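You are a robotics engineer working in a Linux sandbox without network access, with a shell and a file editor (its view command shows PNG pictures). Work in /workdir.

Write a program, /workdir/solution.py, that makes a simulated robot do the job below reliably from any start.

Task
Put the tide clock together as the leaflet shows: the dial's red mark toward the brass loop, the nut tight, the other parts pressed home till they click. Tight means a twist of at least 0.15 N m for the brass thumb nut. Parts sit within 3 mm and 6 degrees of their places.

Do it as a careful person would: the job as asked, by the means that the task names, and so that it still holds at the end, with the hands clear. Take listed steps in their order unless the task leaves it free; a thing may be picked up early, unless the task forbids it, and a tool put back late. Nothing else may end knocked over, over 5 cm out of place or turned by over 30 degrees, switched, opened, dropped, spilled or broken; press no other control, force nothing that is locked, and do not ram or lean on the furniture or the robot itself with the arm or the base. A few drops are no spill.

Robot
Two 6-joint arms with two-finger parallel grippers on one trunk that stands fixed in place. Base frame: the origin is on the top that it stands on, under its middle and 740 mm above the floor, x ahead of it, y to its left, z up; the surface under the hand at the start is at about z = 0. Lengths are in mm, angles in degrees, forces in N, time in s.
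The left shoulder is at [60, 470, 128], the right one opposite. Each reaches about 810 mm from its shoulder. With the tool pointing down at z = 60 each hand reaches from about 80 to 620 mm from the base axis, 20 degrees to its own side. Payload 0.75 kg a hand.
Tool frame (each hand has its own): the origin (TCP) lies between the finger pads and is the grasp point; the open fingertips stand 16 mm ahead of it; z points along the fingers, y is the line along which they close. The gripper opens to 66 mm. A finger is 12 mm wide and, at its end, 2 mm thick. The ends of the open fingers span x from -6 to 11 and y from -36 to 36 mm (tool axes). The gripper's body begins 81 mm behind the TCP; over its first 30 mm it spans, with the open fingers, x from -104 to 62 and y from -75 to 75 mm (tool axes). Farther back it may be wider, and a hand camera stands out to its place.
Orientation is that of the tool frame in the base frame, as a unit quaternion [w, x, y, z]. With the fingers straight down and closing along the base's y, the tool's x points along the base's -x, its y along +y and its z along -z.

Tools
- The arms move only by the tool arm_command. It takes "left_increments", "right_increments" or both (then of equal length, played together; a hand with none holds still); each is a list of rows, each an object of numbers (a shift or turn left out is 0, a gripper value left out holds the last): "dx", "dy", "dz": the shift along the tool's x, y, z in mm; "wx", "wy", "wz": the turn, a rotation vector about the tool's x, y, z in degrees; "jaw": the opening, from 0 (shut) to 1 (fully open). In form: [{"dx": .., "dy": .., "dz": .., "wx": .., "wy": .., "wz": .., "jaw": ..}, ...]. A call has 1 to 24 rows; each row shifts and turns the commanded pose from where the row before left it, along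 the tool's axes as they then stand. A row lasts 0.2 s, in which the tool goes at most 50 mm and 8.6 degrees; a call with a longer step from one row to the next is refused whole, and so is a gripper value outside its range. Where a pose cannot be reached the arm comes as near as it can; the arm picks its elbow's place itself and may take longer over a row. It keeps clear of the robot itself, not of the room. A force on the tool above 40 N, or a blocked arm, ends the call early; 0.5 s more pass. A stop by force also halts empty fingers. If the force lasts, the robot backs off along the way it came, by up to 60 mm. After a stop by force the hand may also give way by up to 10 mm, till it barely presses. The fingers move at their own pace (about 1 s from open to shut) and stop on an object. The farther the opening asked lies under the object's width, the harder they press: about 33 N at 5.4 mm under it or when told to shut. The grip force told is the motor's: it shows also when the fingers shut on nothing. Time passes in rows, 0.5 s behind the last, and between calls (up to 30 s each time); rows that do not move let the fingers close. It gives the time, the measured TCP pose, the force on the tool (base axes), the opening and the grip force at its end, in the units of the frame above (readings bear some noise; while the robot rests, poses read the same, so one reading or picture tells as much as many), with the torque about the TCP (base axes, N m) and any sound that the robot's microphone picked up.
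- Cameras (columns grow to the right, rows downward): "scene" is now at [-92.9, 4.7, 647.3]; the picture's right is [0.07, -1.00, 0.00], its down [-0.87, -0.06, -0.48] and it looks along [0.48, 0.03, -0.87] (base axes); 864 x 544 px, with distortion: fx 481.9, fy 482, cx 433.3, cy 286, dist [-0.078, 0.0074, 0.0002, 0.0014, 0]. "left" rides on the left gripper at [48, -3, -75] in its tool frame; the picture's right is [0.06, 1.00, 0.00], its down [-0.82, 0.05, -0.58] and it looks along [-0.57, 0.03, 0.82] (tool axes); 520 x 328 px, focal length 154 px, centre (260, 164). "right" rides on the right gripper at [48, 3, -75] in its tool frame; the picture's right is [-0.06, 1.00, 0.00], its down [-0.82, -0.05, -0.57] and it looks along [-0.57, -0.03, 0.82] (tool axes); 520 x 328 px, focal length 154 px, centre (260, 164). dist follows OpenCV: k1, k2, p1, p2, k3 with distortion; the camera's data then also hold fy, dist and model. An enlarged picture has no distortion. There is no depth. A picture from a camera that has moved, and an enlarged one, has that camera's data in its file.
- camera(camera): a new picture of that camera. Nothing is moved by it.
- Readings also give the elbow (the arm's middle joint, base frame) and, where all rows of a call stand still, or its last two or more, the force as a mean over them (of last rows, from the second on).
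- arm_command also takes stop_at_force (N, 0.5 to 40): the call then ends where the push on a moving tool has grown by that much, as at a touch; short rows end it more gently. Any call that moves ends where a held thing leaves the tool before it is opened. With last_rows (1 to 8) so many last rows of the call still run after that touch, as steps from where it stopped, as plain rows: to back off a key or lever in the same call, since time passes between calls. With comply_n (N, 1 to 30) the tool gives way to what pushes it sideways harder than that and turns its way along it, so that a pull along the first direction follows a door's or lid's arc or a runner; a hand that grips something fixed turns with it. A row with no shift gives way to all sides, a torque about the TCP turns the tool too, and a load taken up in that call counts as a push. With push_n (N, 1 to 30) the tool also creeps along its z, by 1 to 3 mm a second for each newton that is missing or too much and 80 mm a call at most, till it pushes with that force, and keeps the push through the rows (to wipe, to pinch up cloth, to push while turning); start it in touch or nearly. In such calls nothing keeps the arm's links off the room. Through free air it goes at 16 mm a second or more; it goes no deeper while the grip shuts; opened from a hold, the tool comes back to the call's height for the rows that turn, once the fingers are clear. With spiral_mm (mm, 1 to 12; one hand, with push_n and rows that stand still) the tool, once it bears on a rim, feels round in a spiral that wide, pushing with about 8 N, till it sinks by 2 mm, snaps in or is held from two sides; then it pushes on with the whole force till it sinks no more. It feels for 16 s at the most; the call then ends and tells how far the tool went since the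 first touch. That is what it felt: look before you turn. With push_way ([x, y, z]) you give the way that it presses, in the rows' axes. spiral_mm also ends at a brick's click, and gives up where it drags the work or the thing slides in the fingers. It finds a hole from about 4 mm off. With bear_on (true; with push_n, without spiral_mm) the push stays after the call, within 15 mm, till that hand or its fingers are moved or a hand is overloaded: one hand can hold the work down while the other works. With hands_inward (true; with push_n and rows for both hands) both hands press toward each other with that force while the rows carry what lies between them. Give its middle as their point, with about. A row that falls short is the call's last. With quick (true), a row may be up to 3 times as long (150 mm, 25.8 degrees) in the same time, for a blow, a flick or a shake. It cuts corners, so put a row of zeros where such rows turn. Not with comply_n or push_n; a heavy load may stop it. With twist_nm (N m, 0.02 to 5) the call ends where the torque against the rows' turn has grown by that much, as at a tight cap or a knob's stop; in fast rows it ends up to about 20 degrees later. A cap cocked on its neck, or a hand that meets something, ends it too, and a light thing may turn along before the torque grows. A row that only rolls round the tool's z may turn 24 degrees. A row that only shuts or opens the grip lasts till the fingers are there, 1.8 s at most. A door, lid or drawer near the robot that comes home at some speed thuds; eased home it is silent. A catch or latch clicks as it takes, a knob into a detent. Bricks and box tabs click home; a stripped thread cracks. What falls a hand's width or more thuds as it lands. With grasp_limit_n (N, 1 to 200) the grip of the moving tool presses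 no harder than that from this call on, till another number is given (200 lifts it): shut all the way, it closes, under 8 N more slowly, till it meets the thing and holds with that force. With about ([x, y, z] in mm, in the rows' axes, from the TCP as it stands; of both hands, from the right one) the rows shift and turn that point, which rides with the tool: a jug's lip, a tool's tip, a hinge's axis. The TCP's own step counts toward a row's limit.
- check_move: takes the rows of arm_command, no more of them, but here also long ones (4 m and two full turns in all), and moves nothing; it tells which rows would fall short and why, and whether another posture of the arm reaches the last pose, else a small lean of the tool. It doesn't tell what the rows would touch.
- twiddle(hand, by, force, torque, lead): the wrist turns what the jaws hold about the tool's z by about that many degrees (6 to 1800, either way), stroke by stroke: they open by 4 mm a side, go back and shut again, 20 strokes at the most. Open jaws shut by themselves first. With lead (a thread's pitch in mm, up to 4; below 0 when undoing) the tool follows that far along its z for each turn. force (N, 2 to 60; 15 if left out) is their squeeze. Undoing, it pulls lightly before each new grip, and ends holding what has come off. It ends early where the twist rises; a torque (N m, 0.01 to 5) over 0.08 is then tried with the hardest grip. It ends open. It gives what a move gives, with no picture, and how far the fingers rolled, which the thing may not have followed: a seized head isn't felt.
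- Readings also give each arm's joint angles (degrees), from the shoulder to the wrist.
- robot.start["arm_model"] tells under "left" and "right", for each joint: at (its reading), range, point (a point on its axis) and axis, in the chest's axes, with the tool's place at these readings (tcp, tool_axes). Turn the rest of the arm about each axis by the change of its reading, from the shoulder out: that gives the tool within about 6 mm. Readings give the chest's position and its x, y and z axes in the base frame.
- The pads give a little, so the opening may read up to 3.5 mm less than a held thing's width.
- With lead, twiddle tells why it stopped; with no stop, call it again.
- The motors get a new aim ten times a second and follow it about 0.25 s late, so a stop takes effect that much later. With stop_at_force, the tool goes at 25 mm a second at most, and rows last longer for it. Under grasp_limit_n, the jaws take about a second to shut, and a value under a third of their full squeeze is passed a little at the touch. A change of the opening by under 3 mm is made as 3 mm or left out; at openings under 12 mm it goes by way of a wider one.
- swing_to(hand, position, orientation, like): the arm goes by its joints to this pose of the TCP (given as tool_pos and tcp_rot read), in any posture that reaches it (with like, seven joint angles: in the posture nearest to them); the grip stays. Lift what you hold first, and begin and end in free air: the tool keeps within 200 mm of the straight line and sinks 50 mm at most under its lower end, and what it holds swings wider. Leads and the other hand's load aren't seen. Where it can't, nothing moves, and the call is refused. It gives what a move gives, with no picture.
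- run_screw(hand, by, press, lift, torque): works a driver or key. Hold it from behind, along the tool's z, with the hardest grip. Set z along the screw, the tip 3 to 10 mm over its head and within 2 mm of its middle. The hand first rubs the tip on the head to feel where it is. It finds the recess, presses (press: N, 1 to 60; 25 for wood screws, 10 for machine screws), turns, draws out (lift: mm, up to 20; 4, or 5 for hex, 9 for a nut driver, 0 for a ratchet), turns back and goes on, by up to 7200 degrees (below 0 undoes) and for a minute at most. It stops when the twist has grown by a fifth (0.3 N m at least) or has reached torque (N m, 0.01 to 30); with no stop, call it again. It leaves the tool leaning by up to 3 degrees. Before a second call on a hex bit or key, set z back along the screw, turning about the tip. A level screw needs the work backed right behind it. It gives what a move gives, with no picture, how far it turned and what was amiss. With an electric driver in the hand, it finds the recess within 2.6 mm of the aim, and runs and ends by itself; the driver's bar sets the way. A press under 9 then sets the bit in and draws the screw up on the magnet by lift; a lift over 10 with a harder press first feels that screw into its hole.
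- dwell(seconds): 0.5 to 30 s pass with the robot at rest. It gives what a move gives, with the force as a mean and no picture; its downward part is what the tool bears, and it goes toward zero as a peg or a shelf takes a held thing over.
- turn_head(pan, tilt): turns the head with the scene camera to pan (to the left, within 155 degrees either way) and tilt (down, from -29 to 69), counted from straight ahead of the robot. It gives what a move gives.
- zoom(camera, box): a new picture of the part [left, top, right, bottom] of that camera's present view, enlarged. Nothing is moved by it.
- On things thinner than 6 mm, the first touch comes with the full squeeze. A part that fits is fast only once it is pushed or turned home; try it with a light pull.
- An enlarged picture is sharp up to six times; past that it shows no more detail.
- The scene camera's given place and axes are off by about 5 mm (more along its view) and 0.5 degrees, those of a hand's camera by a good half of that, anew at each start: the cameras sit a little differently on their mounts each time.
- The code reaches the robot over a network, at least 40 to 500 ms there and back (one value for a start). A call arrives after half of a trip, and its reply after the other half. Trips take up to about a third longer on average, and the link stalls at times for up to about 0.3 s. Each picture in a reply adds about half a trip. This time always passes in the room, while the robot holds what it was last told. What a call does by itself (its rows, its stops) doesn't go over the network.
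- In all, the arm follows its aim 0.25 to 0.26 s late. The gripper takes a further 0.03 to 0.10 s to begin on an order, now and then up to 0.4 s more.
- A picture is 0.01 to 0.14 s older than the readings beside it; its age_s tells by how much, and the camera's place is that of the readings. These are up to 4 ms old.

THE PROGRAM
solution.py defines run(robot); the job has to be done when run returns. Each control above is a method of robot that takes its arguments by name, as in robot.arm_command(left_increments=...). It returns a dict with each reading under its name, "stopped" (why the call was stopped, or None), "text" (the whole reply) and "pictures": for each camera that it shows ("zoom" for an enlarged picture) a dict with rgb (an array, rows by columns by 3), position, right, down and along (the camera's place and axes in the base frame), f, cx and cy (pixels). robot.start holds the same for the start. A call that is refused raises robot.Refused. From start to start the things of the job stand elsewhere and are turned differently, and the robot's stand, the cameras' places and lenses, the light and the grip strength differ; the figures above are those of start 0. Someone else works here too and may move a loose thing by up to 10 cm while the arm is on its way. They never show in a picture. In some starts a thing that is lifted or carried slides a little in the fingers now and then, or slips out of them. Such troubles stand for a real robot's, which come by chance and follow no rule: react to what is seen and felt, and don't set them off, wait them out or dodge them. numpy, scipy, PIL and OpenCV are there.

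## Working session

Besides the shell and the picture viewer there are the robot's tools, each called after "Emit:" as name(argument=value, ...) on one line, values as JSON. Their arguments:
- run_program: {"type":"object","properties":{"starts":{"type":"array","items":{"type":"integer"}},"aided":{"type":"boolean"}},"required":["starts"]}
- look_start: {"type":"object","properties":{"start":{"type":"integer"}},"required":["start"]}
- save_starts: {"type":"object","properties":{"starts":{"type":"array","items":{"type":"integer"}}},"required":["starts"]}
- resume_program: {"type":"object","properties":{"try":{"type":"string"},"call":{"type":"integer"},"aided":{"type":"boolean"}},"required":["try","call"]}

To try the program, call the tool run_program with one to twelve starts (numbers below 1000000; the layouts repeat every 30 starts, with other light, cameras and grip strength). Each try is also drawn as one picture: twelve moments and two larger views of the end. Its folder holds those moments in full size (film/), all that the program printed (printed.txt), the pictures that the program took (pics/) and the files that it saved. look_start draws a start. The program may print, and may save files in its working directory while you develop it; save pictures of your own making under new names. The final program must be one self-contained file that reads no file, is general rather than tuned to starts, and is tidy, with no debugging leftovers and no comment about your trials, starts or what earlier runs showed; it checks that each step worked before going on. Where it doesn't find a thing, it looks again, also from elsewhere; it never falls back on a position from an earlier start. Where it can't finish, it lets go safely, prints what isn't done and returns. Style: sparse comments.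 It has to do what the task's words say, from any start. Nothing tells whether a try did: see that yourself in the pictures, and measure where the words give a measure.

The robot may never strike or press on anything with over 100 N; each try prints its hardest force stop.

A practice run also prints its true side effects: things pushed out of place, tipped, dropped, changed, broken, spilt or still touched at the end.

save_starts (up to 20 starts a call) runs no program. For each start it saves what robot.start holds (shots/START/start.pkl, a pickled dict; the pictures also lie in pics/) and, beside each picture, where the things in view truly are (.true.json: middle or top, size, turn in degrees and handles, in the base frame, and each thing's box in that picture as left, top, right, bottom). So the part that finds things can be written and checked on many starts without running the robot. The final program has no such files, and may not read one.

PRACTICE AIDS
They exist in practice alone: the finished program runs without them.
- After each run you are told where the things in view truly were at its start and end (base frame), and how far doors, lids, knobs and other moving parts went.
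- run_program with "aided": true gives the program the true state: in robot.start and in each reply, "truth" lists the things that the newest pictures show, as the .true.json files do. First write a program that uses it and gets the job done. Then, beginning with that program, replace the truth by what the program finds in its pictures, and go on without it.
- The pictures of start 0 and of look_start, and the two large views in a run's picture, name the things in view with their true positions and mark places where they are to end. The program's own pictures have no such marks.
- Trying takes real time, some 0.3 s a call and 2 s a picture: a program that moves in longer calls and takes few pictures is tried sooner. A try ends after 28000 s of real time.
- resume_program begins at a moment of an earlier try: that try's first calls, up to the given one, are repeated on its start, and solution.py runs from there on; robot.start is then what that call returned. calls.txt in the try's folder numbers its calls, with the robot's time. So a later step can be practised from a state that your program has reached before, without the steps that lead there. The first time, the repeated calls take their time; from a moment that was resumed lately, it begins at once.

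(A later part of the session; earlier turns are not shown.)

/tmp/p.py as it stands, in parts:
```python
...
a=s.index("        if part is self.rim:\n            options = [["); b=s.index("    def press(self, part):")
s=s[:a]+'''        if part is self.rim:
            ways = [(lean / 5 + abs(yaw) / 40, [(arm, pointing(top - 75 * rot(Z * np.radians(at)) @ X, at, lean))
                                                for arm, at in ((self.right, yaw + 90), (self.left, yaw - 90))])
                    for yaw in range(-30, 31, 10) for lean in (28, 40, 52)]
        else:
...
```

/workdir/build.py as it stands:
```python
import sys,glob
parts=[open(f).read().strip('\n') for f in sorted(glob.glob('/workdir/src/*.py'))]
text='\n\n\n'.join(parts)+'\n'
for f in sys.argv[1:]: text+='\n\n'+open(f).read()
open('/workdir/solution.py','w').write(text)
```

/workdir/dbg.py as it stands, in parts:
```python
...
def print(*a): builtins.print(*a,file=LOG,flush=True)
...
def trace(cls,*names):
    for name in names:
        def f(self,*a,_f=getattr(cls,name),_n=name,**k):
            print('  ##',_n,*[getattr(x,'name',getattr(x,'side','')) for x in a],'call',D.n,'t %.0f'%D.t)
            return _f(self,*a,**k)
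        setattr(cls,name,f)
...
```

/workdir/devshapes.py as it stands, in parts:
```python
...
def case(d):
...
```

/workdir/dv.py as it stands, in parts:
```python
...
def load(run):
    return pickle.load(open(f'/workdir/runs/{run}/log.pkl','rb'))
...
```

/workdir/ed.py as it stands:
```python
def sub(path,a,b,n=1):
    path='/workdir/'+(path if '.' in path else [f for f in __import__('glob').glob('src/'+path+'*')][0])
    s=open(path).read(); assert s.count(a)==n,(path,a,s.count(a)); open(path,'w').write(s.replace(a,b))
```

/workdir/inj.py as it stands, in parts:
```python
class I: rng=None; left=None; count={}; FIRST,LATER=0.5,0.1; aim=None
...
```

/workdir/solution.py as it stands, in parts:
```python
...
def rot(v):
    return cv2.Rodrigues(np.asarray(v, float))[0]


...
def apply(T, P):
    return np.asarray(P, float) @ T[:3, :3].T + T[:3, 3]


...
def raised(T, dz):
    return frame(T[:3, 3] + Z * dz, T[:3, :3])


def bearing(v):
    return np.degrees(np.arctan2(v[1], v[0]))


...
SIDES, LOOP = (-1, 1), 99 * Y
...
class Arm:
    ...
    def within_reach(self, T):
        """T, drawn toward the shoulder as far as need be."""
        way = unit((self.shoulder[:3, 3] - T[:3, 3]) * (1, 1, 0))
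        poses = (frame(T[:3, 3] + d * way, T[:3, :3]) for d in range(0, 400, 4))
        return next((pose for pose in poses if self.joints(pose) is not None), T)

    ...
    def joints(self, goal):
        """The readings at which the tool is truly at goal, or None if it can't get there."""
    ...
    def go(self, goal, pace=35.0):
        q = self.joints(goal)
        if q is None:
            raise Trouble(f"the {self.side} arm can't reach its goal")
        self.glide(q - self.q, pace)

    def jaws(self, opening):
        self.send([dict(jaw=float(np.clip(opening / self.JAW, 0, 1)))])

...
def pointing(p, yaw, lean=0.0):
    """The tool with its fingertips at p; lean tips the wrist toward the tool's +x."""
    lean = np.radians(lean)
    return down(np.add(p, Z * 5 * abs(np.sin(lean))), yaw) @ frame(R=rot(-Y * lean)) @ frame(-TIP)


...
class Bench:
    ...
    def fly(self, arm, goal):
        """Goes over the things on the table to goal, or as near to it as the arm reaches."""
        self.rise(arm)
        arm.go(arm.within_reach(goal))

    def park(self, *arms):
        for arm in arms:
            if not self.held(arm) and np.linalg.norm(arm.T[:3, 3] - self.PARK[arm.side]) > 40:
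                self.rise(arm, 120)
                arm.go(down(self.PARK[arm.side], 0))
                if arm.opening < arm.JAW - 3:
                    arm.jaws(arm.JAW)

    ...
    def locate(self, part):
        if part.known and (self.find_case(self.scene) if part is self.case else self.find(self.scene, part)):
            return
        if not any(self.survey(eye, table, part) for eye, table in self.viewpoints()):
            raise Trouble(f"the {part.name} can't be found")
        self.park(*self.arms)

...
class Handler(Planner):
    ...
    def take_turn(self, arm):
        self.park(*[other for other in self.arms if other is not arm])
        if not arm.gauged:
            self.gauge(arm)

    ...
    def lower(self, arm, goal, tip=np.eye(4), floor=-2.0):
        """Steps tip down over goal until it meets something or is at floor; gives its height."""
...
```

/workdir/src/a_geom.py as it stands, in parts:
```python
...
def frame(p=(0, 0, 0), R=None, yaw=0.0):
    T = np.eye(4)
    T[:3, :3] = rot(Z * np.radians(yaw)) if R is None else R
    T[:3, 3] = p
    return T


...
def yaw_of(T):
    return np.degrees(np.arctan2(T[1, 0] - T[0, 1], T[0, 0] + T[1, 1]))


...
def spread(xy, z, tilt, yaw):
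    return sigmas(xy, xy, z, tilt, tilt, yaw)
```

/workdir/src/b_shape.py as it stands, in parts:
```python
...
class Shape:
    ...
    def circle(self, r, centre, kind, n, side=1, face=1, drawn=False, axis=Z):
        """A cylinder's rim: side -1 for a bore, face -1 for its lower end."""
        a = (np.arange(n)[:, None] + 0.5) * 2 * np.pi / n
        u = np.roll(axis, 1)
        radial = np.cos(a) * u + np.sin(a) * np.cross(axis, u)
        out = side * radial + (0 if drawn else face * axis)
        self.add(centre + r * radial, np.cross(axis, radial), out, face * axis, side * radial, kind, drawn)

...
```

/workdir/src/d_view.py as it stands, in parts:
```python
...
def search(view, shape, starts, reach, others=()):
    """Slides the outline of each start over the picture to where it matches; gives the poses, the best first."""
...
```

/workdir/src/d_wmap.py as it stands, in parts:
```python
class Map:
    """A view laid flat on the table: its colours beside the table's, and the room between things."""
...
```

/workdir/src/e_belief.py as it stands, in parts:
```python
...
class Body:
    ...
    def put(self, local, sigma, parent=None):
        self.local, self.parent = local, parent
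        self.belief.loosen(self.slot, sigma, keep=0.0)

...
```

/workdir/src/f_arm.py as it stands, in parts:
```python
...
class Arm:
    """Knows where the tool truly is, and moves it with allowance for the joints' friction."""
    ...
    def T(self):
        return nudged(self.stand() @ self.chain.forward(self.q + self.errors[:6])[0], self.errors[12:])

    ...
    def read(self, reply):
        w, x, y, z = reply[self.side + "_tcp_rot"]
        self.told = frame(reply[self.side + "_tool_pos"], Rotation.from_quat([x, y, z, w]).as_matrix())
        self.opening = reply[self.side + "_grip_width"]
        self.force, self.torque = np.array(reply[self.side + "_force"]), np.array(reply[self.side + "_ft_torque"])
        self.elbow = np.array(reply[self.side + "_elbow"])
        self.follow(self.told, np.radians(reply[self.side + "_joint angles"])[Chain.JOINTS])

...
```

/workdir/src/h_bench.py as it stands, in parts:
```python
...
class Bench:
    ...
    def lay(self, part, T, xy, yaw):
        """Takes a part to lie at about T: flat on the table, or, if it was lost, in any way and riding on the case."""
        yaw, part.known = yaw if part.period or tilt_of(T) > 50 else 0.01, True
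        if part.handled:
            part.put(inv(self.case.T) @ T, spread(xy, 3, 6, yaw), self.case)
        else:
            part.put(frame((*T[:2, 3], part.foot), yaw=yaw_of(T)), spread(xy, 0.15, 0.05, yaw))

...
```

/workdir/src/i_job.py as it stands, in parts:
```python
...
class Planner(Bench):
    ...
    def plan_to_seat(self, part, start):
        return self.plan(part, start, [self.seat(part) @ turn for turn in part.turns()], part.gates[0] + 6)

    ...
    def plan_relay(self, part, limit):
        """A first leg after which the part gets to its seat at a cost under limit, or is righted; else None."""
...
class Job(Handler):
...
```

```bash
cd /workdir && cp -r src old/src_v12 && cat src/d_wmap.py | sed -n 1,69p; ls shots | head -30; ls shots/0 shots/0/pics 2>/dev/null | head -20
```

```text
class Map:
    """A view laid flat on the table: its colours beside the table's, and the room between things."""
    CELL, LEVEL = 2.5, 6.0
    CORNER, SIZE = np.array([-60.0, -480.0]), (272, 456)
    REACH = (0, -420), (580, 580)

    def __init__(self, view):
        self.eye = view.T[:3, 3]
        self.xy = self.CORNER + self.CELL * np.stack(np.indices(self.SIZE), -1)
        points = np.concatenate([self.xy, np.full((*self.SIZE, 1), self.LEVEL)], -1)
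        uv = view.project(points).clip(-5000, 5000).astype(np.float32)
        self.seen = view.free(uv.reshape(-1, 2)).reshape(self.SIZE) & (apply(inv(view.T), points)[..., 2] > 20)
        rgb = cv2.remap(view.smooth, uv, None, cv2.INTER_LINEAR)
        lg = np.log(rgb + 8)
        middle = self.seen & (np.abs(self.xy - (240, 50)) < (200, 400)).all(-1)
        lg -= np.median(lg[middle], axis=0) if middle.any() else 0
        r, g, b = np.moveaxis(lg, -1, 0)
        light, tint = lg.mean(-1), lg.std(-1)
        slope = np.hypot(cv2.Sobel(light, cv2.CV_32F, 1, 0), cv2.Sobel(light, cv2.CV_32F, 0, 1)) / 8
        self.colours = {name: np.clip(v, 0, 1) * self.seen for name, v in dict(
            blue=(b - r - 0.2) / 0.2, warm=(r - b - 0.25) / 0.2, dark=(-light - 0.45) / 0.3,
            red=np.minimum(r - g - 0.3, r + b - 2 * g - 0.1) / 0.2,
            brass=np.maximum((r - b - 0.25) / 0.2, (rgb[..., :2].min(-1) - 235) / 10),
            edge=np.maximum(b - r - 0.2, r - b - 0.25) / 0.2,
            odd=np.maximum.reduce([(tint - 0.07) / 0.05, (slope - 0.05) / 0.04, (-light - 0.7) / 0.2])).items()}

    def cells(self, P):
        """The cells in which the points P show."""
        flat = self.eye + (P - self.eye) * (self.eye[2] - self.LEVEL) / (self.eye[2] - P[..., 2:])
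        return np.round((flat[..., :2] - self.CORNER) / self.CELL).astype(np.int32).clip(0, np.subtract(self.SIZE, 1))

    def point(self, xy, z):
        """The point at height z that shows at xy."""
        return self.eye + (np.r_[xy, self.LEVEL] - self.eye) * (self.eye[2] - z) / (self.eye[2] - self.LEVEL)

    def cover(self, P):
        """The cells that the convex hull of the points P hides, with a small border."""
        mask = np.zeros(self.SIZE, np.uint8)
        cv2.fillConvexPoly(mask, cv2.convexHull(self.cells(P)[:, ::-1].copy()), 1)
        return cv2.dilate(mask, np.ones((7, 7), np.uint8)) > 0

    def ring(self, colour, r_in, r_out):
        n = int(r_out / self.CELL) + 1
        r = self.CELL * np.hypot(*np.mgrid[-n:n + 1, -n:n + 1])
        kernel = ((r >= r_in) & (r <= r_out)).astype(np.float32)
        return cv2.filter2D(self.colours[colour], -1, kernel / kernel.sum(), borderType=cv2.BORDER_CONSTANT)

    def candidates(self, rings, taken=()):
        """The places that best match rings of (colour, r_in, r_out, share); a share below 0 speaks against."""
        score = ((self.xy > self.REACH[0]) & (self.xy < self.REACH[1])).all(-1).astype(np.float32)
        for colour, r_in, r_out, share in rings:
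            amount = np.minimum(self.ring(colour, r_in, r_out) / abs(share), 1)
            score *= amount if share > 0 else 1 - amount
        for P in taken:
            score[self.cover(P)] *= 0.25
        score, places = cv2.GaussianBlur(score, (0, 0), 1.2), []
        while len(places) < 5 and score.max() > 0.08:
            places.append(self.xy[np.unravel_index(np.argmax(score), self.SIZE)])
            score[np.linalg.norm(self.xy - places[-1], axis=-1) < max(25, 0.6 * rings[0][2])] = 0
        return places

    def room(self, own=None):
        """For each cell, the distance to the nearest thing other than the one with the points own."""
        free = self.seen & (self.colours["odd"] < 0.5)
        if own is not None:
            free |= self.cover(own)
        return cv2.distanceTransform(free.astype(np.uint8), cv2.DIST_L2, 5) * self.CELL
0
1
10
11
12
13
14
15
16
17
18
19
2
3
4
5
6
7
8
9
shots/0:
pics
start.pkl

shots/0/pics:
000_left.json
000_left.png
000_left.true.json
000_right.json
000_right.png
000_right.true.json
000_scene.json
000_scene.png
000_scene.true.json
```

```bash
cd /workdir && cat > /tmp/r.py <<'EOF'
import glob,re,numpy as np,json
P={}
for k in range(20):
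    seen={}
    for f in glob.glob(f'shots/{k}/pics/*.true.json'):
        d=json.load(open(f)); d=d if isinstance(d,list) else d.get('things',d)
        for t in d: seen[t['name']]=t['centre'][:2]
    for n,c in seen.items(): P.setdefault(n,[]).append(c)
for n,L in P.items():
    L=np.array(L); print(n,len(L),L.min(0),L.max(0),'r',np.hypot(*L.T).min().round(),np.hypot(*L.T).max().round())
for f in sorted(glob.glob('runs/0[3-5]*/log.txt')):
    if f[5:8] in('045','048'): continue
    t=open(f).read()
    if '===== cell 1' not in t: continue
    for n in ('cell','movement','dial','nut','hand','rim'):
        pre=t.split('## pick left '+n)[0].split('## pick right '+n)[0]
        m=re.search(r'grasp '+n,t)
        if not m: continue
        L=[[float(x) for x in a.split()] for a in re.findall(r'(?:scene|left|right) '+n+r' sup (?:0\.[789]|1\.0).*? at \[([^\]]*)\] \S+ tilt \d+  (?!BAD)',t[:m.start()])]
        if len(L)>1 and np.linalg.norm(np.subtract(L[0],L[-1]))>25: print(f[5:-8],n,np.round(L[0][:2]),np.round(L[-1][:2]),'r %.0f'%np.hypot(*L[-1][:2]))
EOF
python3 /tmp/r.py
```

```text
tide clock case 20 [334.  11.] [413. 166.] r 336.0 413.0
tide dial 20 [261. 196.] [505. 505.] r 387.0 609.0
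clock cell 20 [ 108. -199.] [314. 358.] r 162.0 452.0
clock movement 20 [ 88. -23.] [350. 402.] r 154.0 493.0
brass thumb nut 20 [35. -3.] [444. 386.] r 99.0 588.0
red clock hand 20 [  66. -240.] [253. 195.] r 106.0 337.0
blue clock rim 20 [ 335. -216.] [416. -96.] r 348.0 462.0
cell cradle 18 [ 205. -115.] [255. -15.] r 215.0 280.0
green hopper 19 [ 405. -375.] [ 455. -275.] r 490.0 590.0
white sleeve 20 [ 310. -390.] [ 360. -290.] r 424.0 531.0
leaflet 20 [ 575. -540.] [639. 112.] r 581.0 799.0
grounds tray 19 [ 210. -409.] [ 260. -309.] r 374.0 485.0
cone burr 16 [ 320. -470.] [ 370. -370.] r 489.0 598.0
ring burr 15 [ 410. -470.] [ 460. -370.] r 552.0 658.0
table mill box 4 [ 370. -590.] [ 370. -490.] r 614.0 696.0
black crank 2 [ 330. -653.] [ 330. -653.] r 732.0 732.0
035_start71 movement [268. 304.] [330. 306.] r 450
035_start78 nut [443. 387.] [452. 457.] r 643
035_start79 movement [246.  35.] [273.  79.] r 284
039_start100 cell [208. -36.] [192. -89.] r 212
039_start107 movement [263. 249.] [316. 279.] r 421
039_start108 cell [ 195. -103.] [ 197. -197.] r 279
039_start94 cell [278. 352.] [222. 378.] r 438
039_start98 dial [382. 441.] [421. 481.] r 639
044_start120 dial [378. 290.] [394. 369.] r 540
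044_start123 nut [92. -9.] [146.  43.] r 152
044_start133 cell [ 218. -204.] [ 132. -155.] r 204
044_start134 nut [174. 350.] [103. 337.] r 352
047_start186 cell [ 190. -142.] [164. -71.] r 178
047_start196 cell [ 124. -180.] [  40. -194.] r 199
047_start199 movement [248.  28.] [214. 105.] r 239
047_start219 movement [151. 260.] [ 92. 226.] r 244
049_start243 cell [275.  64.] [246.   1.] r 246
053_start271 dial [421. 236.] [456. 294.] r 542
053_start277 movement [127. 197.] [127. 123.] r 177
056_start302 dial [505. 336.] [592. 309.] r 668
```

```bash
cd /workdir && cat > /tmp/m.py <<'EOF'
import sys,pickle,glob
OFFLINE=1
src=''.join(open(f).read() for f in sorted(glob.glob('/workdir/src/*.py')))
exec(src)
import json
ims=[]
for run in ('053_start277','053_start274','056_start302'):
    fs=sorted(glob.glob(f'runs/{run}/pics/*scene.png'))[:1]
    im=cv2.imread(fs[0]); d=json.load(open(fs[0][:-4]+'.json'))
    R=np.array([d['right'],d['down'],d['along']]); p=np.array(d['position']); 
    K=np.array([[d.get('f',d.get('fx')),0,d['cx']],[0,d.get('fy',d.get('f')),d['cy']],[0,0,1]])
    for x in (-100,-50,0,580,620):
        P=np.array([(x,y,0.) for y in range(-420,621,20)])
        uv=cv2.projectPoints(P,cv2.Rodrigues(R)[0],-R@p,K,np.array(d.get('dist',[0]*5)))[0][:,0]
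        for u in uv: cv2.circle(im,tuple(int(v) for v in u),2,(0,0,255) if x in(0,580) else (0,255,0),-1)
    ims.append(im)
cv2.imwrite('v/a.png',np.vstack(ims[:2]))
EOF
python3 /tmp/m.py
```

```text
(no output)
```

View /workdir/v/a.png

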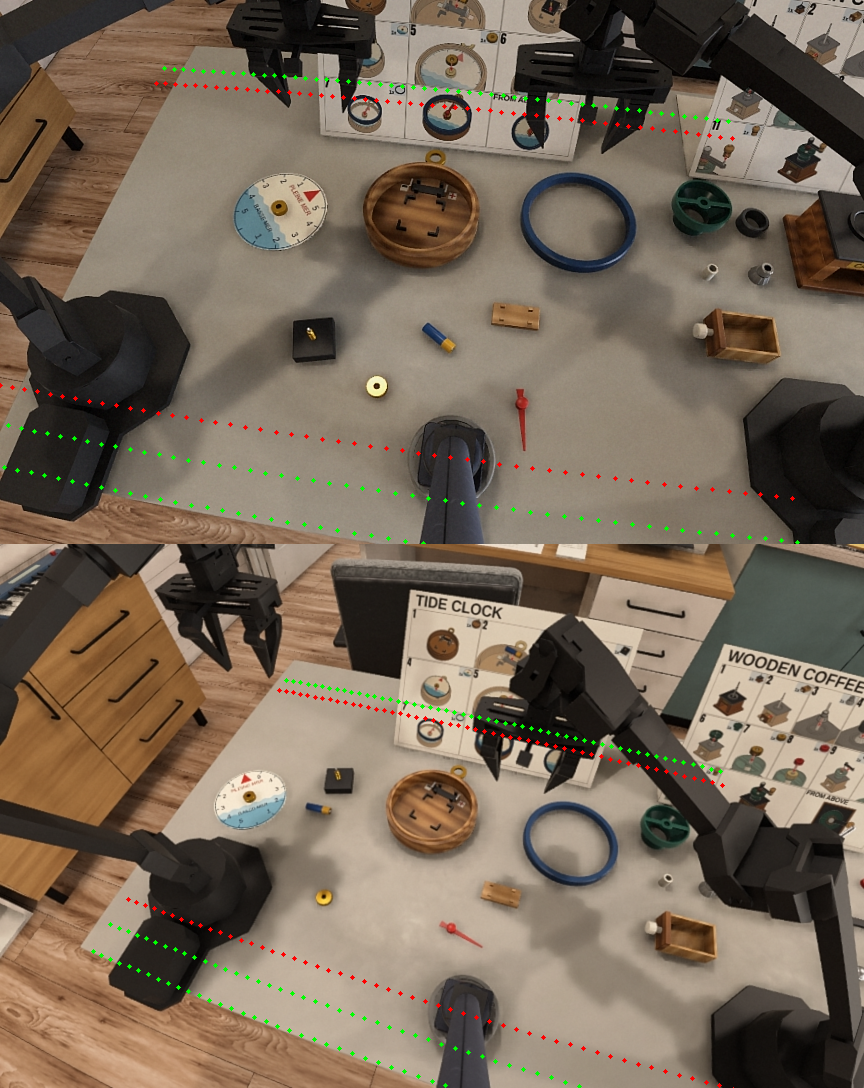

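```bash
cd /workdir && cat > /tmp/p.py <<'EOF'
exec(open('ed.py').read())
sub('d_w','''np.array([-60.0, -480.0]), (272, 456)
    REACH = (0, -420), (580, 580)''','''np.array([-110.0, -480.0]), (316, 472)
    REACH = (-70, -420), (600, 610)''')
EOF
python3 /tmp/p.py; grep -n "CORNER\|REACH" src/d_wmap.py | head -3
cat > /tmp/reach.py <<'EOF'
import sys,pickle,glob,json,time
OFFLINE=1
src=''.join(open(f).read() for f in sorted(glob.glob('/workdir/src/*.py')))
exec(src)
NAMES=dict(case='tide clock case',dial='tide dial',cell='clock cell',movement='clock movement',nut='brass thumb nut',hand='red clock hand',rim='blue clock rim')
Arm.clears=lambda s,g: True
rng=np.random.default_rng(int(sys.argv[1])); t0=time.time(); n=0
while time.time()-t0<420:
    k=rng.integers(20)
    class R: Refused=Exception; start=pickle.load(open(f'shots/{k}/start.pkl','rb'))
    J=Job(R()); tr={}
    for f in glob.glob(f'shots/{k}/pics/*.true.json'):
        d=json.load(open(f)); d=d if isinstance(d,list) else d.get('things',d)
        for t in d: tr[t['name']]=t
    for p in J.parts:
        t=tr[NAMES[p.name]]; T=frame((*t['centre'][:2],p.foot),yaw=t['yaw'])@frame((0,{'case':-15,'hand':-19}.get(p.name,0),0)); J.lay(p,T,.1,.1)
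    class V: T=frame((-93,5,647))
    M=Map.__new__(Map); M.eye=np.array([-93,5,647.]); M.xy=Map.CORNER+Map.CELL*np.stack(np.indices(Map.SIZE),-1); J.table=M
    J.room=np.full(Map.SIZE,60.)
    i=rng.integers(1,7); part=J.parts[i]
    for p in J.parts[1:i]:
        p.put(frame(p.seat),spread(.1,.1,.1,.1),J.case); p.fast=True
    a=rng.uniform(0,6.283); xy=part.T[:2,3]+rng.uniform(70,100)*np.array([np.cos(a),np.sin(a)])
    obst=[((60,470),105),((60,-470),105),((-20,0),55)]+[(p.T[:2,3],p.radius*(.75 if p is J.case else 1)) for p in J.parts if p is not part and not p.parent]
    if any(np.linalg.norm(xy-c)<r+part.radius*(.4 if part is J.hand else 1)+5 for c,r in obst) or xy[1]>600: continue
    J.lay(part,frame((*xy,0),yaw=yaw_of(part.T)+rng.uniform(-30,30)),.1,.1)
    plan=J.plan_to_seat(part,part.T); relay=J.plan_relay(part,plan.cost-6) if plan.cost>9 else None; n+=1
    c=(relay or plan).cost
    if c>8: print(k,part.name,xy.round(),'direct %.1f'%plan.cost,'relay',relay and round(relay.cost,1),flush=True)
print('n',n)
EOF
(python3 /tmp/reach.py 1 > /tmp/o1 2>&1 &) ; python3 /tmp/reach.py 2; sleep 15; cat /tmp/o1
```

```text
6:    CORNER, SIZE = np.array([-110.0, -480.0]), (316, 472)
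7:    REACH = (-70, -420), (600, 610)
11:        self.xy = self.CORNER + self.CELL * np.stack(np.indices(self.SIZE), -1)
7 hand [  95. -166.] direct 8.5 relay None
2 hand [ 205. -147.] direct 8.3 relay None
7 hand [ 116. -168.] direct 8.4 relay None
8 rim [ 328. -170.] direct 8.8 relay None
7 hand [  46. -157.] direct 8.4 relay None
n 2080
2 hand [  67. -164.] direct 8.3 relay None
n 2092
```

```bash
cd /workdir && cat > inj2.py <<'EOF'
class P: rng=None; stage=None; done=False
trace(Job,'draw_case')
I.FIRST,I.LATER=0.25,0.05
def _adv2(self,part,_f=Job.advance):
    if P.rng is None:
        P.rng=np.random.default_rng(int(time.time()*1000)%2**31); P.stage=P.rng.choice(['cell','movement','dial','nut','hand','rim'])
    if part.name==P.stage and not P.done and part.tries==1:
        P.done=True; self.park(*self.arms); self.locate(self.case); c=self.case.T[:3,3].copy(); arm=self.left; self.take_turn(arm)
        for _ in range(200):
            way=rot(Z*np.radians(P.rng.uniform(60,300)))@X; L=P.rng.uniform(75,100); g=c+way*L
            a=pointing(c+way*56+Z*35,bearing(way),0); b=frame(way*(L+14))@a
            loop=apply(self.case.T,LOOP)+way*L
            obst=[(p.T[:3,3],p.radius) for p in self.parts[1:] if not p.parent]+[(np.array([255,-115,0]),45),(np.array([205,-40,0]),55),(np.array([255,-40,0]),55)]
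            if all(np.linalg.norm((q-g)[:2])>r+95 and np.linalg.norm((q-loop)[:2])>r+30 for q,r in obst) and arm.joints(raised(a,40)) is not None and arm.joints(b) is not None and np.linalg.norm((a[:3,3]-apply(self.case.T,50*Y))[:2])>40:
                print('INJECT push',P.stage,c,way*L)
                self.fly(arm,raised(a,70)); arm.jaws(0); arm.go(raised(a,12),10); self.lower(arm,a,floor=0.0); arm.go(arm.within_reach(b),5); arm.go(arm.within_reach(frame(-way*6+Z*40)@arm.T),8)
                break
    _f(self,part)
Job.advance=_adv2
EOF
python3 build.py dbg.py inj.py inj2.py; python3 -c "import ast;ast.parse(open('solution.py').read())"
```

```text
(no output)
```

Emit:
run_program(starts=[330,333,335,337,338,341,342,343,344,345,347,348])

```text
start 330: the program ran to its end; ended at 827 s after 694 calls; force stops 0; side effects: none; picture: runs/058_start330/film.png
truly, at the start (base frame, mm): tide clock case middle [371.0, 64.0, 21.0], turned -87.0 degrees; tide dial middle [378.0, 294.0, 6.0], turned -119.0 degrees; clock cell middle [201.0, 32.0, 7.0], turned 15.0 degrees; clock movement middle [200.0, 293.0, 23.0], turned 37.0 degrees; brass thumb nut middle [216.0, 166.0, 4.0], turned -1.0 degrees; red clock hand middle [118.0, -179.0, 6.0], turned -65.0 degrees; blue clock rim middle [376.0, -156.0, 9.0], turned -80.0 degrees; cell cradle middle [205.0, -65.0, 7.0], turned -90.0 degrees; leaflet middle [589.0, 70.0, 133.0], turned -90.0 degrees; green hopper middle [405.0, -325.0, 25.0], turned -90.0 degrees; white sleeve middle [310.0, -340.0, 11.0], turned -90.0 degrees; grounds tray middle [210.0, -359.0, 19.0], turned -180.0 degrees; cone burr middle [320.0, -420.0, 13.0], turned -90.0 degrees; ring burr middle [410.0, -420.0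, 10.0], turned -90.0 degrees
truly, at the end (base frame, mm): tide clock case middle [298.0, 116.0, 21.0], turned -92.0 degrees; tide dial middle [283.0, 117.0, 35.0], turned -92.0 degrees; clock movement middle [283.0, 116.0, 35.0], turned 89.0 degrees; brass thumb nut middle [283.0, 116.0, 45.0], turned -103.0 degrees; red clock hand middle [302.0, 116.0, 57.0], turned -91.0 degrees; blue clock rim middle [283.0, 116.0, 45.0], turned -72.0 degrees; grounds tray middle [210.0, -359.0, 19.0], turned -180.0 degrees; white sleeve middle [310.0, -340.0, 11.0], turned -90.0 degrees; cone burr middle [320.0, -420.0, 13.0], turned -90.0 degrees; green hopper middle [405.0, -325.0, 25.0], turned -90.0 degrees; cell cradle middle [205.0, -64.0, 7.0], turned -90.0 degrees; ring burr middle [410.0, -420.0, 10.0], turned -90.0 degrees; table mill box middle [370.0, -540.0, 95.0], turned -90.0 degrees
undone []

start 333: the program ran to its end; ended at 903 s after 598 calls; force stops 0; side effects: none; picture: runs/058_start333/film.png
truly, at the start (base frame, mm): tide clock case middle [348.0, 89.0, 21.0], turned -81.0 degrees; tide dial middle [380.0, 390.0, 6.0], turned 22.0 degrees; clock cell middle [119.0, 189.0, 7.0], turned -149.0 degrees; clock movement middle [286.0, 241.0, 23.0], turned -140.0 degrees; brass thumb nut middle [99.0, -3.0, 4.0], turned -82.0 degrees; red clock hand middle [148.0, -189.0, 6.0], turned 86.0 degrees; blue clock rim middle [341.0, -163.0, 9.0], turned -84.0 degrees; cell cradle middle [205.0, -65.0, 7.0], turned -90.0 degrees; leaflet middle [589.0, 70.0, 133.0], turned -90.0 degrees; green hopper middle [405.0, -325.0, 25.0], turned -90.0 degrees; white sleeve middle [310.0, -340.0, 11.0], turned -90.0 degrees; grounds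 tray middle [210.0, -359.0, 19.0], turned -180.0 degrees; cone burr middle [320.0, -420.0, 13.0], turned -90.0 degrees; ring burr middle [410.0, -420.0, 10.0], turned -90.0 degrees
truly, at the end (base frame, mm): tide clock case middle [275.0, 143.0, 21.0], turned -85.0 degrees; tide dial middle [260.0, 142.0, 35.0], turned -85.0 degrees; clock movement middle [260.0, 142.0, 35.0], turned -175.0 degrees; brass thumb nut middle [260.0, 142.0, 45.0], turned -20.0 degrees; red clock hand middle [279.0, 144.0, 57.0], turned -85.0 degrees; blue clock rim middle [260.0, 142.0, 45.0], turned -89.0 degrees; grounds tray middle [210.0, -359.0, 19.0], turned -180.0 degrees; white sleeve middle [310.0, -340.0, 11.0], turned -90.0 degrees; cone burr middle [320.0, -420.0, 13.0], turned -90.0 degrees; green hopper middle [405.0, -325.0, 25.0], turned -90.0 degrees; ring burr middle [410.0, -420.0, 10.0], turned -90.0 degrees; cell cradle middle [205.0, -65.0, 7.0], turned -90.0 degrees; table mill box middle [370.0, -540.0, 95.0], turned -90.0 degrees
undone []

start 335: the program ran to its end; ended at 807 s after 711 calls; force stops 0; side effects: none; picture: runs/058_start335/film.png
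truly, at the start (base frame, mm): tide clock case middle [334.0, 38.0, 21.0], turned -80.0 degrees; tide dial middle [267.0, 319.0, 6.0], turned 2.0 degrees; clock cell middle [197.0, -196.0, 7.0], turned 18.0 degrees; clock movement middle [146.0, 48.0, 23.0], turned -110.0 degrees; brass thumb nut middle [46.0, 143.0, 4.0], turned 74.0 degrees; red clock hand middle [121.0, -143.0, 6.0], turned -37.0 degrees; blue clock rim middle [353.0, -208.0, 9.0], turned -88.0 degrees; leaflet middle [575.0, 104.0, 133.0], turned -86.0 degrees; cell cradle middle [205.0, -115.0, 7.0], turned -90.0 degrees; green hopper middle [405.0, -375.0, 25.0], turned -90.0 degrees; white sleeve middle [310.0, -390.0, 11.0], turned -90.0 degrees; grounds tray middle [210.0, -409.0, 19.0], turned -180.0 degrees; cone burr middle [320.0, -470.0, 13.0], turned -90.0 degrees; ring burr middle [410.0, -470.0, 10.0], turned -90.0 degrees
truly, at the end (base frame, mm): tide clock case middle [351.0, 127.0, 21.0], turned -81.0 degrees; tide dial middle [336.0, 124.0, 35.0], turned -81.0 degrees; brass thumb nut middle [336.0, 125.0, 45.0], turned -163.0 degrees; red clock hand middle [355.0, 128.0, 57.0], turned -81.0 degrees; blue clock rim middle [336.0, 125.0, 45.0], turned -90.0 degrees; grounds tray middle [210.0, -409.0, 19.0], turned -180.0 degrees; white sleeve middle [310.0, -390.0, 11.0], turned -90.0 degrees; cell cradle middle [205.0, -115.0, 7.0], turned -90.0 degrees; green hopper middle [405.0, -375.0, 25.0], turned -90.0 degrees; cone burr middle [320.0, -470.0, 13.0], turned -90.0 degrees; ring burr middle [410.0, -470.0, 10.0], turned -90.0 degrees; table mill box middle [370.0, -590.0, 95.0], turned -90.0 degrees; leaflet middle [575.0, 104.0, 133.0], turned -86.0 degrees
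undone []

start 337: the program ran to its end; ended at 737 s after 592 calls; force stops 0; side effects: none; picture: runs/058_start337/film.png
truly, at the start (base frame, mm): tide clock case middle [361.0, 85.0, 21.0], turned -95.0 degrees; tide dial middle [335.0, 306.0, 6.0], turned -140.0 degrees; clock cell middle [158.0, 34.0, 7.0], turned -124.0 degrees; clock movement middle [131.0, 199.0, 23.0], turned -166.0 degrees; brass thumb nut middle [81.0, 105.0, 4.0], turned -92.0 degrees; red clock hand middle [66.0, -83.0, 6.0], turned 98.0 degrees; blue clock rim middle [374.0, -148.0, 9.0], turned -87.0 degrees; cell cradle middle [205.0, -65.0, 7.0], turned -90.0 degrees; leaflet middle [589.0, 70.0, 133.0], turned -90.0 degrees; green hopper middle [405.0, -325.0, 25.0], turned -90.0 degrees; white sleeve middle [310.0, -340.0, 11.0], turned -90.0 degrees; grounds tray middle [210.0, -359.0, 19.0], turned -180.0 degrees; cone burr middle [320.0, -420.0, 13.0], turned -90.0 degrees; ring burr middle [410.0, -420.0, 10.0], turned -90.0 degrees
truly, at the end (base frame, mm): tide clock case middle [270.0, 126.0, 21.0], turned -89.0 degrees; tide dial middle [254.0, 126.0, 35.0], turned -89.0 degrees; brass thumb nut middle [255.0, 126.0, 45.0], turned 0.0 degrees; red clock hand middle [274.0, 126.0, 57.0], turned -89.0 degrees; blue clock rim middle [255.0, 126.0, 45.0], turned -76.0 degrees; grounds tray middle [210.0, -359.0, 19.0], turned -180.0 degrees; white sleeve middle [310.0, -340.0, 11.0], turned -90.0 degrees; cone burr middle [320.0, -420.0, 13.0], turned -90.0 degrees; green hopper middle [405.0, -325.0, 25.0], turned -90.0 degrees; ring burr middle [410.0, -420.0, 10.0], turned -90.0 degrees; cell cradle middle [205.0, -65.0, 7.0],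 turned -90.0 degrees; table mill box middle [370.0, -540.0, 95.0], turned -90.0 degrees
undone []

start 338: the program ran to its end; ended at 954 s after 611 calls; force stops 0; side effects: none; picture: runs/058_start338/film.png
truly, at the start (base frame, mm): tide clock case middle [335.0, 166.0, 21.0], turned -102.0 degrees; tide dial middle [386.0, 442.0, 6.0], turned -75.0 degrees; clock cell middle [150.0, 229.0, 7.0], turned -49.0 degrees; clock movement middle [230.0, 402.0, 23.0], turned -126.0 degrees; brass thumb nut middle [35.0, 288.0, 4.0], turned -162.0 degrees; red clock hand middle [100.0, 153.0, 6.0], turned -78.0 degrees; blue clock rim middle [335.0, -96.0, 9.0], turned -86.0 degrees; table mill box middle [370.0, -490.0, 95.0], turned -90.0 degrees; ring burr middle [410.0, -370.0, 10.0], turned -90.0 degrees; leaflet middle [589.0, -490.0, 133.0], turned -90.0 degrees; cone burr middle [320.0, -370.0, 13.0], turned -90.0 degrees; green hopper middle [405.0, -275.0, 25.0], turned -90.0 degrees; white sleeve middle [310.0, -290.0, 11.0], turned -90.0 degrees; black crank middle [330.0, -653.0, 11.0], turned -90.0 degrees; grounds tray middle [210.0, -309.0, 19.0], turned -180.0 degrees; leaflet middle [572.0, 73.0, 133.0], turned -88.0 degrees
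truly, at the end (base frame, mm): tide clock case middle [366.0, 99.0, 21.0], turned -96.0 degrees; tide dial middle [351.0, 100.0, 35.0], turned -96.0 degrees; clock movement middle [351.0, 101.0, 35.0], turned -96.0 degrees; brass thumb nut middle [351.0, 101.0, 45.0], turned -22.0 degrees; red clock hand middle [370.0, 99.0, 57.0], turned -96.0 degrees; blue clock rim middle [351.0, 101.0, 45.0], turned -83.0 degrees; grounds tray middle [210.0, -309.0, 19.0], turned -180.0 degrees; white sleeve middle [310.0, -290.0, 11.0], turned -90.0 degrees; cone burr middle [320.0, -370.0, 13.0], turned -90.0 degrees; green hopper middle [405.0, -275.0, 25.0], turned -90.0 degrees; table mill box middle [370.0, -490.0, 95.0], turned -90.0 degrees; ring burr middle [410.0, -370.0, 10.0], turned -90.0 degrees; cell cradle middle [205.0, -15.0, 7.0], turned -90.0 degrees
undone []

start 341: the program ran to its end; ended at 1038 s after 771 calls; force stops 0; side effects: none; picture: runs/058_start341/film.png
truly, at the start (base frame, mm): tide clock case middle [406.0, 24.0, 21.0], turned -87.0 degrees; tide dial middle [431.0, 212.0, 6.0], turned -95.0 degrees; clock cell middle [179.0, 33.0, 7.0], turned 171.0 degrees; clock movement middle [275.0, 302.0, 23.0], turned -132.0 degrees; brass thumb nut middle [165.0, 156.0, 4.0], turned 67.0 degrees; red clock hand middle [158.0, -192.0, 6.0], turned -58.0 degrees; blue clock rim middle [415.0, -202.0, 9.0], turned -83.0 degrees; cell cradle middle [255.0, -115.0, 7.0], turned -90.0 degrees; white sleeve middle [360.0, -390.0, 11.0], turned -90.0 degrees; green hopper middle [455.0, -375.0, 25.0], turned -90.0 degrees; grounds tray middle [260.0, -409.0, 19.0], turned -180.0 degrees; leaflet middle [630.0, -13.0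, 133.0], turned -91.0 degrees; cone burr middle [370.0, -470.0, 13.0], turned -90.0 degrees; ring burr middle [460.0, -470.0, 10.0], turned -90.0 degrees
truly, at the end (base frame, mm): tide clock case middle [423.0, 98.0, 21.0], turned -84.0 degrees; tide dial middle [407.0, 96.0, 35.0], turned -85.0 degrees; clock movement middle [408.0, 96.0, 35.0], turned -174.0 degrees; brass thumb nut middle [408.0, 96.0, 45.0], turned 132.0 degrees; red clock hand middle [426.0, 98.0, 57.0], turned -83.0 degrees; blue clock rim middle [408.0, 96.0, 45.0], turned -87.0 degrees; grounds tray middle [260.0, -409.0, 19.0], turned -180.0 degrees; white sleeve middle [360.0, -390.0, 11.0], turned -90.0 degrees; cell cradle middle [255.0, -115.0, 7.0], turned -90.0 degrees; cone burr middle [370.0, -470.0, 13.0], turned -90.0 degrees; green hopper middle [455.0, -375.0, 25.0], turned -90.0 degrees; ring burr middle [460.0, -470.0, 10.0], turned -90.0 degrees; table mill box middle [420.0, -590.0, 95.0], turned -90.0 degrees
undone []

start 342: the program ran to its end; ended at 861 s after 734 calls; force stops 0; side effects: none; picture: runs/058_start342/film.png
truly, at the start (base frame, mm): tide clock case middle [390.0, 23.0, 21.0], turned -91.0 degrees; tide dial middle [440.0, 243.0, 6.0], turned 176.0 degrees; clock cell middle [108.0, -168.0, 7.0], turned -60.0 degrees; clock movement middle [142.0, 172.0, 23.0], turned 93.0 degrees; brass thumb nut middle [279.0, 269.0, 4.0], turned -31.0 degrees; red clock hand middle [148.0, -24.0, 6.0], turned -112.0 degrees; blue clock rim middle [399.0, -200.0, 9.0], turned -113.0 degrees; cell cradle middle [255.0, -115.0, 7.0], turned -90.0 degrees; green hopper middle [455.0, -375.0, 25.0], turned -90.0 degrees; white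 sleeve middle [360.0, -390.0, 11.0], turned -90.0 degrees; grounds tray middle [260.0, -409.0, 19.0], turned -180.0 degrees; cone burr middle [370.0, -470.0, 13.0], turned -90.0 degrees; ring burr middle [460.0, -470.0, 10.0], turned -90.0 degrees; leaflet middle [639.0, 20.0, 133.0], turned -90.0 degrees; table mill box middle [420.0, -590.0, 95.0], turned -90.0 degrees
truly, at the end (base frame, mm): tide clock case middle [411.0, 98.0, 21.0], turned -86.0 degrees; tide dial middle [397.0, 97.0, 35.0], turned -87.0 degrees; brass thumb nut middle [396.0, 97.0, 45.0], turned 72.0 degrees; red clock hand middle [415.0, 99.0, 57.0], turned -86.0 degrees; blue clock rim middle [396.0, 97.0, 45.0], turned -122.0 degrees; grounds tray middle [260.0, -409.0, 19.0], turned -180.0 degrees; white sleeve middle [360.0, -390.0, 11.0], turned -90.0 degrees; cell cradle middle [255.0, -115.0, 7.0], turned -90.0 degrees; cone burr middle [370.0, -470.0, 13.0], turned -90.0 degrees; green hopper middle [455.0, -375.0, 25.0], turned -90.0 degrees; ring burr middle [460.0, -470.0, 10.0], turned -90.0 degrees; table mill box middle [420.0, -590.0, 95.0], turned -90.0 degrees
undone []

start 343: the program ran to its end; ended at 715 s after 605 calls; force stops 0; side effects: none; picture: runs/058_start343/film.png
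truly, at the start (base frame, mm): tide clock case middle [348.0, 100.0, 21.0], turned -93.0 degrees; tide dial middle [300.0, 341.0, 6.0], turned -114.0 degrees; clock cell middle [219.0, -199.0, 7.0], turned 80.0 degrees; clock movement middle [115.0, 320.0, 23.0], turned 103.0 degrees; brass thumb nut middle [155.0, 41.0, 4.0], turned 9.0 degrees; red clock hand middle [155.0, 195.0, 6.0], turned -59.0 degrees; blue clock rim middle [344.0, -154.0, 9.0], turned -90.0 degrees; green hopper middle [405.0, -325.0, 25.0], turned -90.0 degrees; white sleeve middle [310.0, -340.0, 11.0], turned -90.0 degrees; leaflet middle [566.0, 49.0, 133.0], turned -90.0 degrees; grounds tray middle [210.0, -359.0, 19.0], turned -180.0 degrees; cell cradle middle [205.0, -65.0, 7.0], turned -90.0 degrees; cone burr middle [320.0, -420.0, 13.0], turned -90.0 degrees; ring burr middle [410.0, -420.0, 10.0], turned -90.0 degrees; table mill box middle [370.0, -540.0, 95.0], turned -90.0 degrees; leaflet middle [589.0, -540.0, 133.0], turned -90.0 degrees
truly, at the end (base frame, mm): tide clock case middle [352.0, 31.0, 21.0], turned -93.0 degrees; tide dial middle [337.0, 31.0, 35.0], turned -93.0 degrees; brass thumb nut middle [337.0, 32.0, 45.0], turned 145.0 degrees; red clock hand middle [356.0, 31.0, 57.0], turned -93.0 degrees; blue clock rim middle [337.0, 32.0, 45.0], turned -83.0 degrees; grounds tray middle [210.0, -359.0, 19.0], turned -180.0 degrees; white sleeve middle [310.0, -340.0, 11.0], turned -90.0 degrees; cone burr middle [320.0, -420.0, 13.0], turned -90.0 degrees; green hopper middle [405.0, -325.0, 25.0], turned -90.0 degrees; cell cradle middle [205.0, -65.0, 7.0], turned -90.0 degrees; ring burr middle [410.0, -420.0, 10.0], turned -90.0 degrees; table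 mill box middle [370.0, -540.0, 95.0], turned -90.0 degrees
undone []

start 344: the program ran to its end; ended at 878 s after 849 calls; force stops 0; side effects: none; picture: runs/058_start344/film.png
truly, at the start (base frame, mm): tide clock case middle [407.0, 18.0, 21.0], turned -91.0 degrees; tide dial middle [348.0, 351.0, 6.0], turned 18.0 degrees; clock cell middle [314.0, 162.0, 7.0], turned 3.0 degrees; clock movement middle [234.0, -23.0, 23.0], turned -94.0 degrees; brass thumb nut middle [177.0, 352.0, 4.0], turned 6.0 degrees; red clock hand middle [149.0, -219.0, 6.0], turned 104.0 degrees; blue clock rim middle [416.0, -184.0, 9.0], turned -86.0 degrees; cell cradle middle [255.0, -115.0, 7.0], turned -90.0 degrees; leaflet middle [626.0, 34.0, 133.0], turned -91.0 degrees; green hopper middle [455.0, -375.0, 25.0], turned -90.0 degrees; white sleeve middle [360.0, -390.0, 11.0], turned -90.0 degrees; grounds tray middle [260.0, -409.0, 19.0], turned -180.0 degrees
truly, at the end (base frame, mm): tide clock case middle [391.0, 97.0, 21.0], turned -92.0 degrees; tide dial middle [376.0, 98.0, 35.0], turned -92.0 degrees; clock cell middle [427.0, 96.0, 20.0], turned -92.0 degrees; clock movement middle [376.0, 97.0, 35.0], turned 178.0 degrees; brass thumb nut middle [376.0, 97.0, 45.0], turned 80.0 degrees; red clock hand middle [395.0, 97.0, 57.0], turned -92.0 degrees; blue clock rim middle [376.0, 97.0, 45.0], turned -95.0 degrees; grounds tray middle [260.0, -409.0, 19.0], turned -180.0 degrees; white sleeve middle [360.0, -390.0, 11.0], turned -90.0 degrees; cell cradle middle [255.0, -115.0, 7.0], turned -90.0 degrees; cone burr middle [370.0, -470.0, 13.0], turned -90.0 degrees; green hopper middle [455.0, -375.0, 25.0], turned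 -90.0 degrees; ring burr middle [460.0, -470.0, 10.0], turned -90.0 degrees; table mill box middle [420.0, -590.0, 95.0], turned -90.0 degrees
undone []

start 345: the program ran to its end; ended at 715 s after 672 calls; force stops 0; side effects: none; picture: runs/058_start345/film.png
truly, at the start (base frame, mm): tide clock case middle [345.0, 91.0, 21.0], turned -94.0 degrees; tide dial middle [358.0, 368.0, 6.0], turned 135.0 degrees; clock cell middle [169.0, 19.0, 7.0], turned 108.0 degrees; clock movement middle [88.0, 313.0, 23.0], turned -86.0 degrees; brass thumb nut middle [134.0, 114.0, 4.0], turned -27.0 degrees; red clock hand middle [102.0, -54.0, 6.0], turned 40.0 degrees; blue clock rim middle [369.0, -134.0, 9.0], turned 10.0 degrees; cell cradle middle [205.0, -65.0, 7.0], turned -90.0 degrees; leaflet middle [589.0, 70.0, 133.0], turned -90.0 degrees; green hopper middle [405.0, -325.0, 25.0], turned -90.0 degrees; white sleeve middle [310.0, -340.0, 11.0], turned -90.0 degrees; grounds tray middle [210.0, -359.0, 19.0], turned -180.0 degrees; cone burr middle [320.0, -420.0, 13.0], turned -90.0 degrees; ring burr middle [410.0, -420.0, 10.0], turned -90.0 degrees
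truly, at the end (base frame, mm): tide clock case middle [315.0, 168.0, 21.0], turned -96.0 degrees; tide dial middle [300.0, 169.0, 35.0], turned -96.0 degrees; brass thumb nut middle [300.0, 170.0, 45.0], turned 95.0 degrees; red clock hand middle [319.0, 168.0, 57.0], turned -96.0 degrees; blue clock rim middle [300.0, 170.0, 45.0], turned -6.0 degrees; grounds tray middle [210.0, -359.0, 19.0], turned -180.0 degrees; white sleeve middle [310.0, -340.0, 11.0], turned -90.0 degrees; cone burr middle [320.0, -420.0, 13.0], turned -90.0 degrees; green hopper middle [405.0, -325.0, 25.0], turned -90.0 degrees; ring burr middle [410.0, -420.0, 10.0], turned -90.0 degrees; cell cradle middle [205.0, -65.0, 7.0], turned -90.0 degrees; table mill box middle [370.0, -540.0, 95.0], turned -90.0 degrees
undone []

start 347: the program ran to its end; ended at 971 s after 653 calls; force stops 0; side effects: none; picture: runs/058_start347/film.png
truly, at the start (base frame, mm): tide clock case middle [406.0, 38.0, 21.0], turned -94.0 degrees; tide dial middle [430.0, 244.0, 6.0], turned -92.0 degrees; clock cell middle [183.0, -93.0, 7.0], turned -50.0 degrees; clock movement middle [267.0, 246.0, 23.0], turned 129.0 degrees; brass thumb nut middle [257.0, 95.0, 4.0], turned 66.0 degrees; red clock hand middle [180.0, -190.0, 6.0], turned 176.0 degrees; blue clock rim middle [403.0, -176.0, 9.0], turned 171.0 degrees; cell cradle middle [255.0, -115.0, 7.0], turned -90.0 degrees; white sleeve middle [360.0, -390.0, 11.0], turned -90.0 degrees; green hopper middle [455.0, -375.0, 25.0], turned -90.0 degrees; leaflet middle [631.0, 10.0, 133.0], turned -88.0 degrees; grounds tray middle [260.0, -409.0, 19.0], turned -180.0 degrees; cone burr middle [370.0, -470.0, 13.0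], turned -90.0 degrees; ring burr middle [460.0, -470.0, 10.0], turned -90.0 degrees
truly, at the end (base frame, mm): tide clock case middle [394.0, 109.0, 21.0], turned -96.0 degrees; tide dial middle [379.0, 110.0, 35.0], turned -96.0 degrees; clock movement middle [379.0, 111.0, 35.0], turned 173.0 degrees; brass thumb nut middle [379.0, 111.0, 45.0], turned 176.0 degrees; red clock hand middle [398.0, 109.0, 57.0], turned -97.0 degrees; blue clock rim middle [379.0, 111.0, 45.0], turned 174.0 degrees; grounds tray middle [260.0, -409.0, 19.0], turned -180.0 degrees; white sleeve middle [360.0, -390.0, 11.0], turned -90.0 degrees; cell cradle middle [255.0, -115.0, 7.0], turned -90.0 degrees; cone burr middle [370.0, -470.0, 13.0], turned -90.0 degrees; green hopper middle [455.0, -375.0, 25.0], turned -90.0 degrees; ring burr middle [460.0, -470.0, 10.0], turned -90.0 degrees; table mill box middle [420.0, -590.0, 95.0], turned -90.0 degrees
undone []

start 348: the program ran to its end; ended at 834 s after 547 calls; force stops 0; side effects: none; picture: runs/058_start348/film.png
truly, at the start (base frame, mm): tide clock case middle [368.0, 81.0, 21.0], turned -94.0 degrees; tide dial middle [420.0, 270.0, 6.0], turned -90.0 degrees; clock cell middle [197.0, -95.0, 7.0], turned 174.0 degrees; clock movement middle [192.0, 171.0, 23.0], turned -82.0 degrees; brass thumb nut middle [444.0, 386.0, 4.0], turned -18.0 degrees; red clock hand middle [137.0, 38.0, 6.0], turned 141.0 degrees; blue clock rim middle [394.0, -115.0, 9.0], turned -89.0 degrees; cell cradle middle [255.0, -65.0, 7.0], turned -90.0 degrees; leaflet middle [622.0, 92.0, 133.0], turned -93.0 degrees; green hopper middle [455.0, -325.0, 25.0], turned -90.0 degrees; white sleeve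 middle [360.0, -340.0, 11.0], turned -90.0 degrees; grounds tray middle [260.0, -359.0, 19.0], turned -180.0 degrees; cone burr middle [370.0, -420.0, 13.0], turned -90.0 degrees; ring burr middle [460.0, -420.0, 10.0], turned -90.0 degrees
truly, at the end (base frame, mm): tide clock case middle [362.0, 172.0, 21.0], turned -96.0 degrees; tide dial middle [347.0, 173.0, 35.0], turned -96.0 degrees; brass thumb nut middle [347.0, 173.0, 45.0], turned -13.0 degrees; red clock hand middle [366.0, 171.0, 57.0], turned -96.0 degrees; blue clock rim middle [347.0, 173.0, 45.0], turned -86.0 degrees; grounds tray middle [260.0, -359.0, 19.0], turned -180.0 degrees; white sleeve middle [360.0, -340.0, 11.0], turned -90.0 degrees; cone burr middle [370.0, -420.0, 13.0], turned -90.0 degrees; green hopper middle [455.0, -325.0, 25.0], turned -90.0 degrees; cell cradle middle [255.0, -65.0, 7.0], turned -90.0 degrees; ring burr middle [460.0, -420.0, 10.0], turned -90.0 degrees; table mill box middle [420.0, -540.0, 95.0], turned -90.0 degrees
undone []
```

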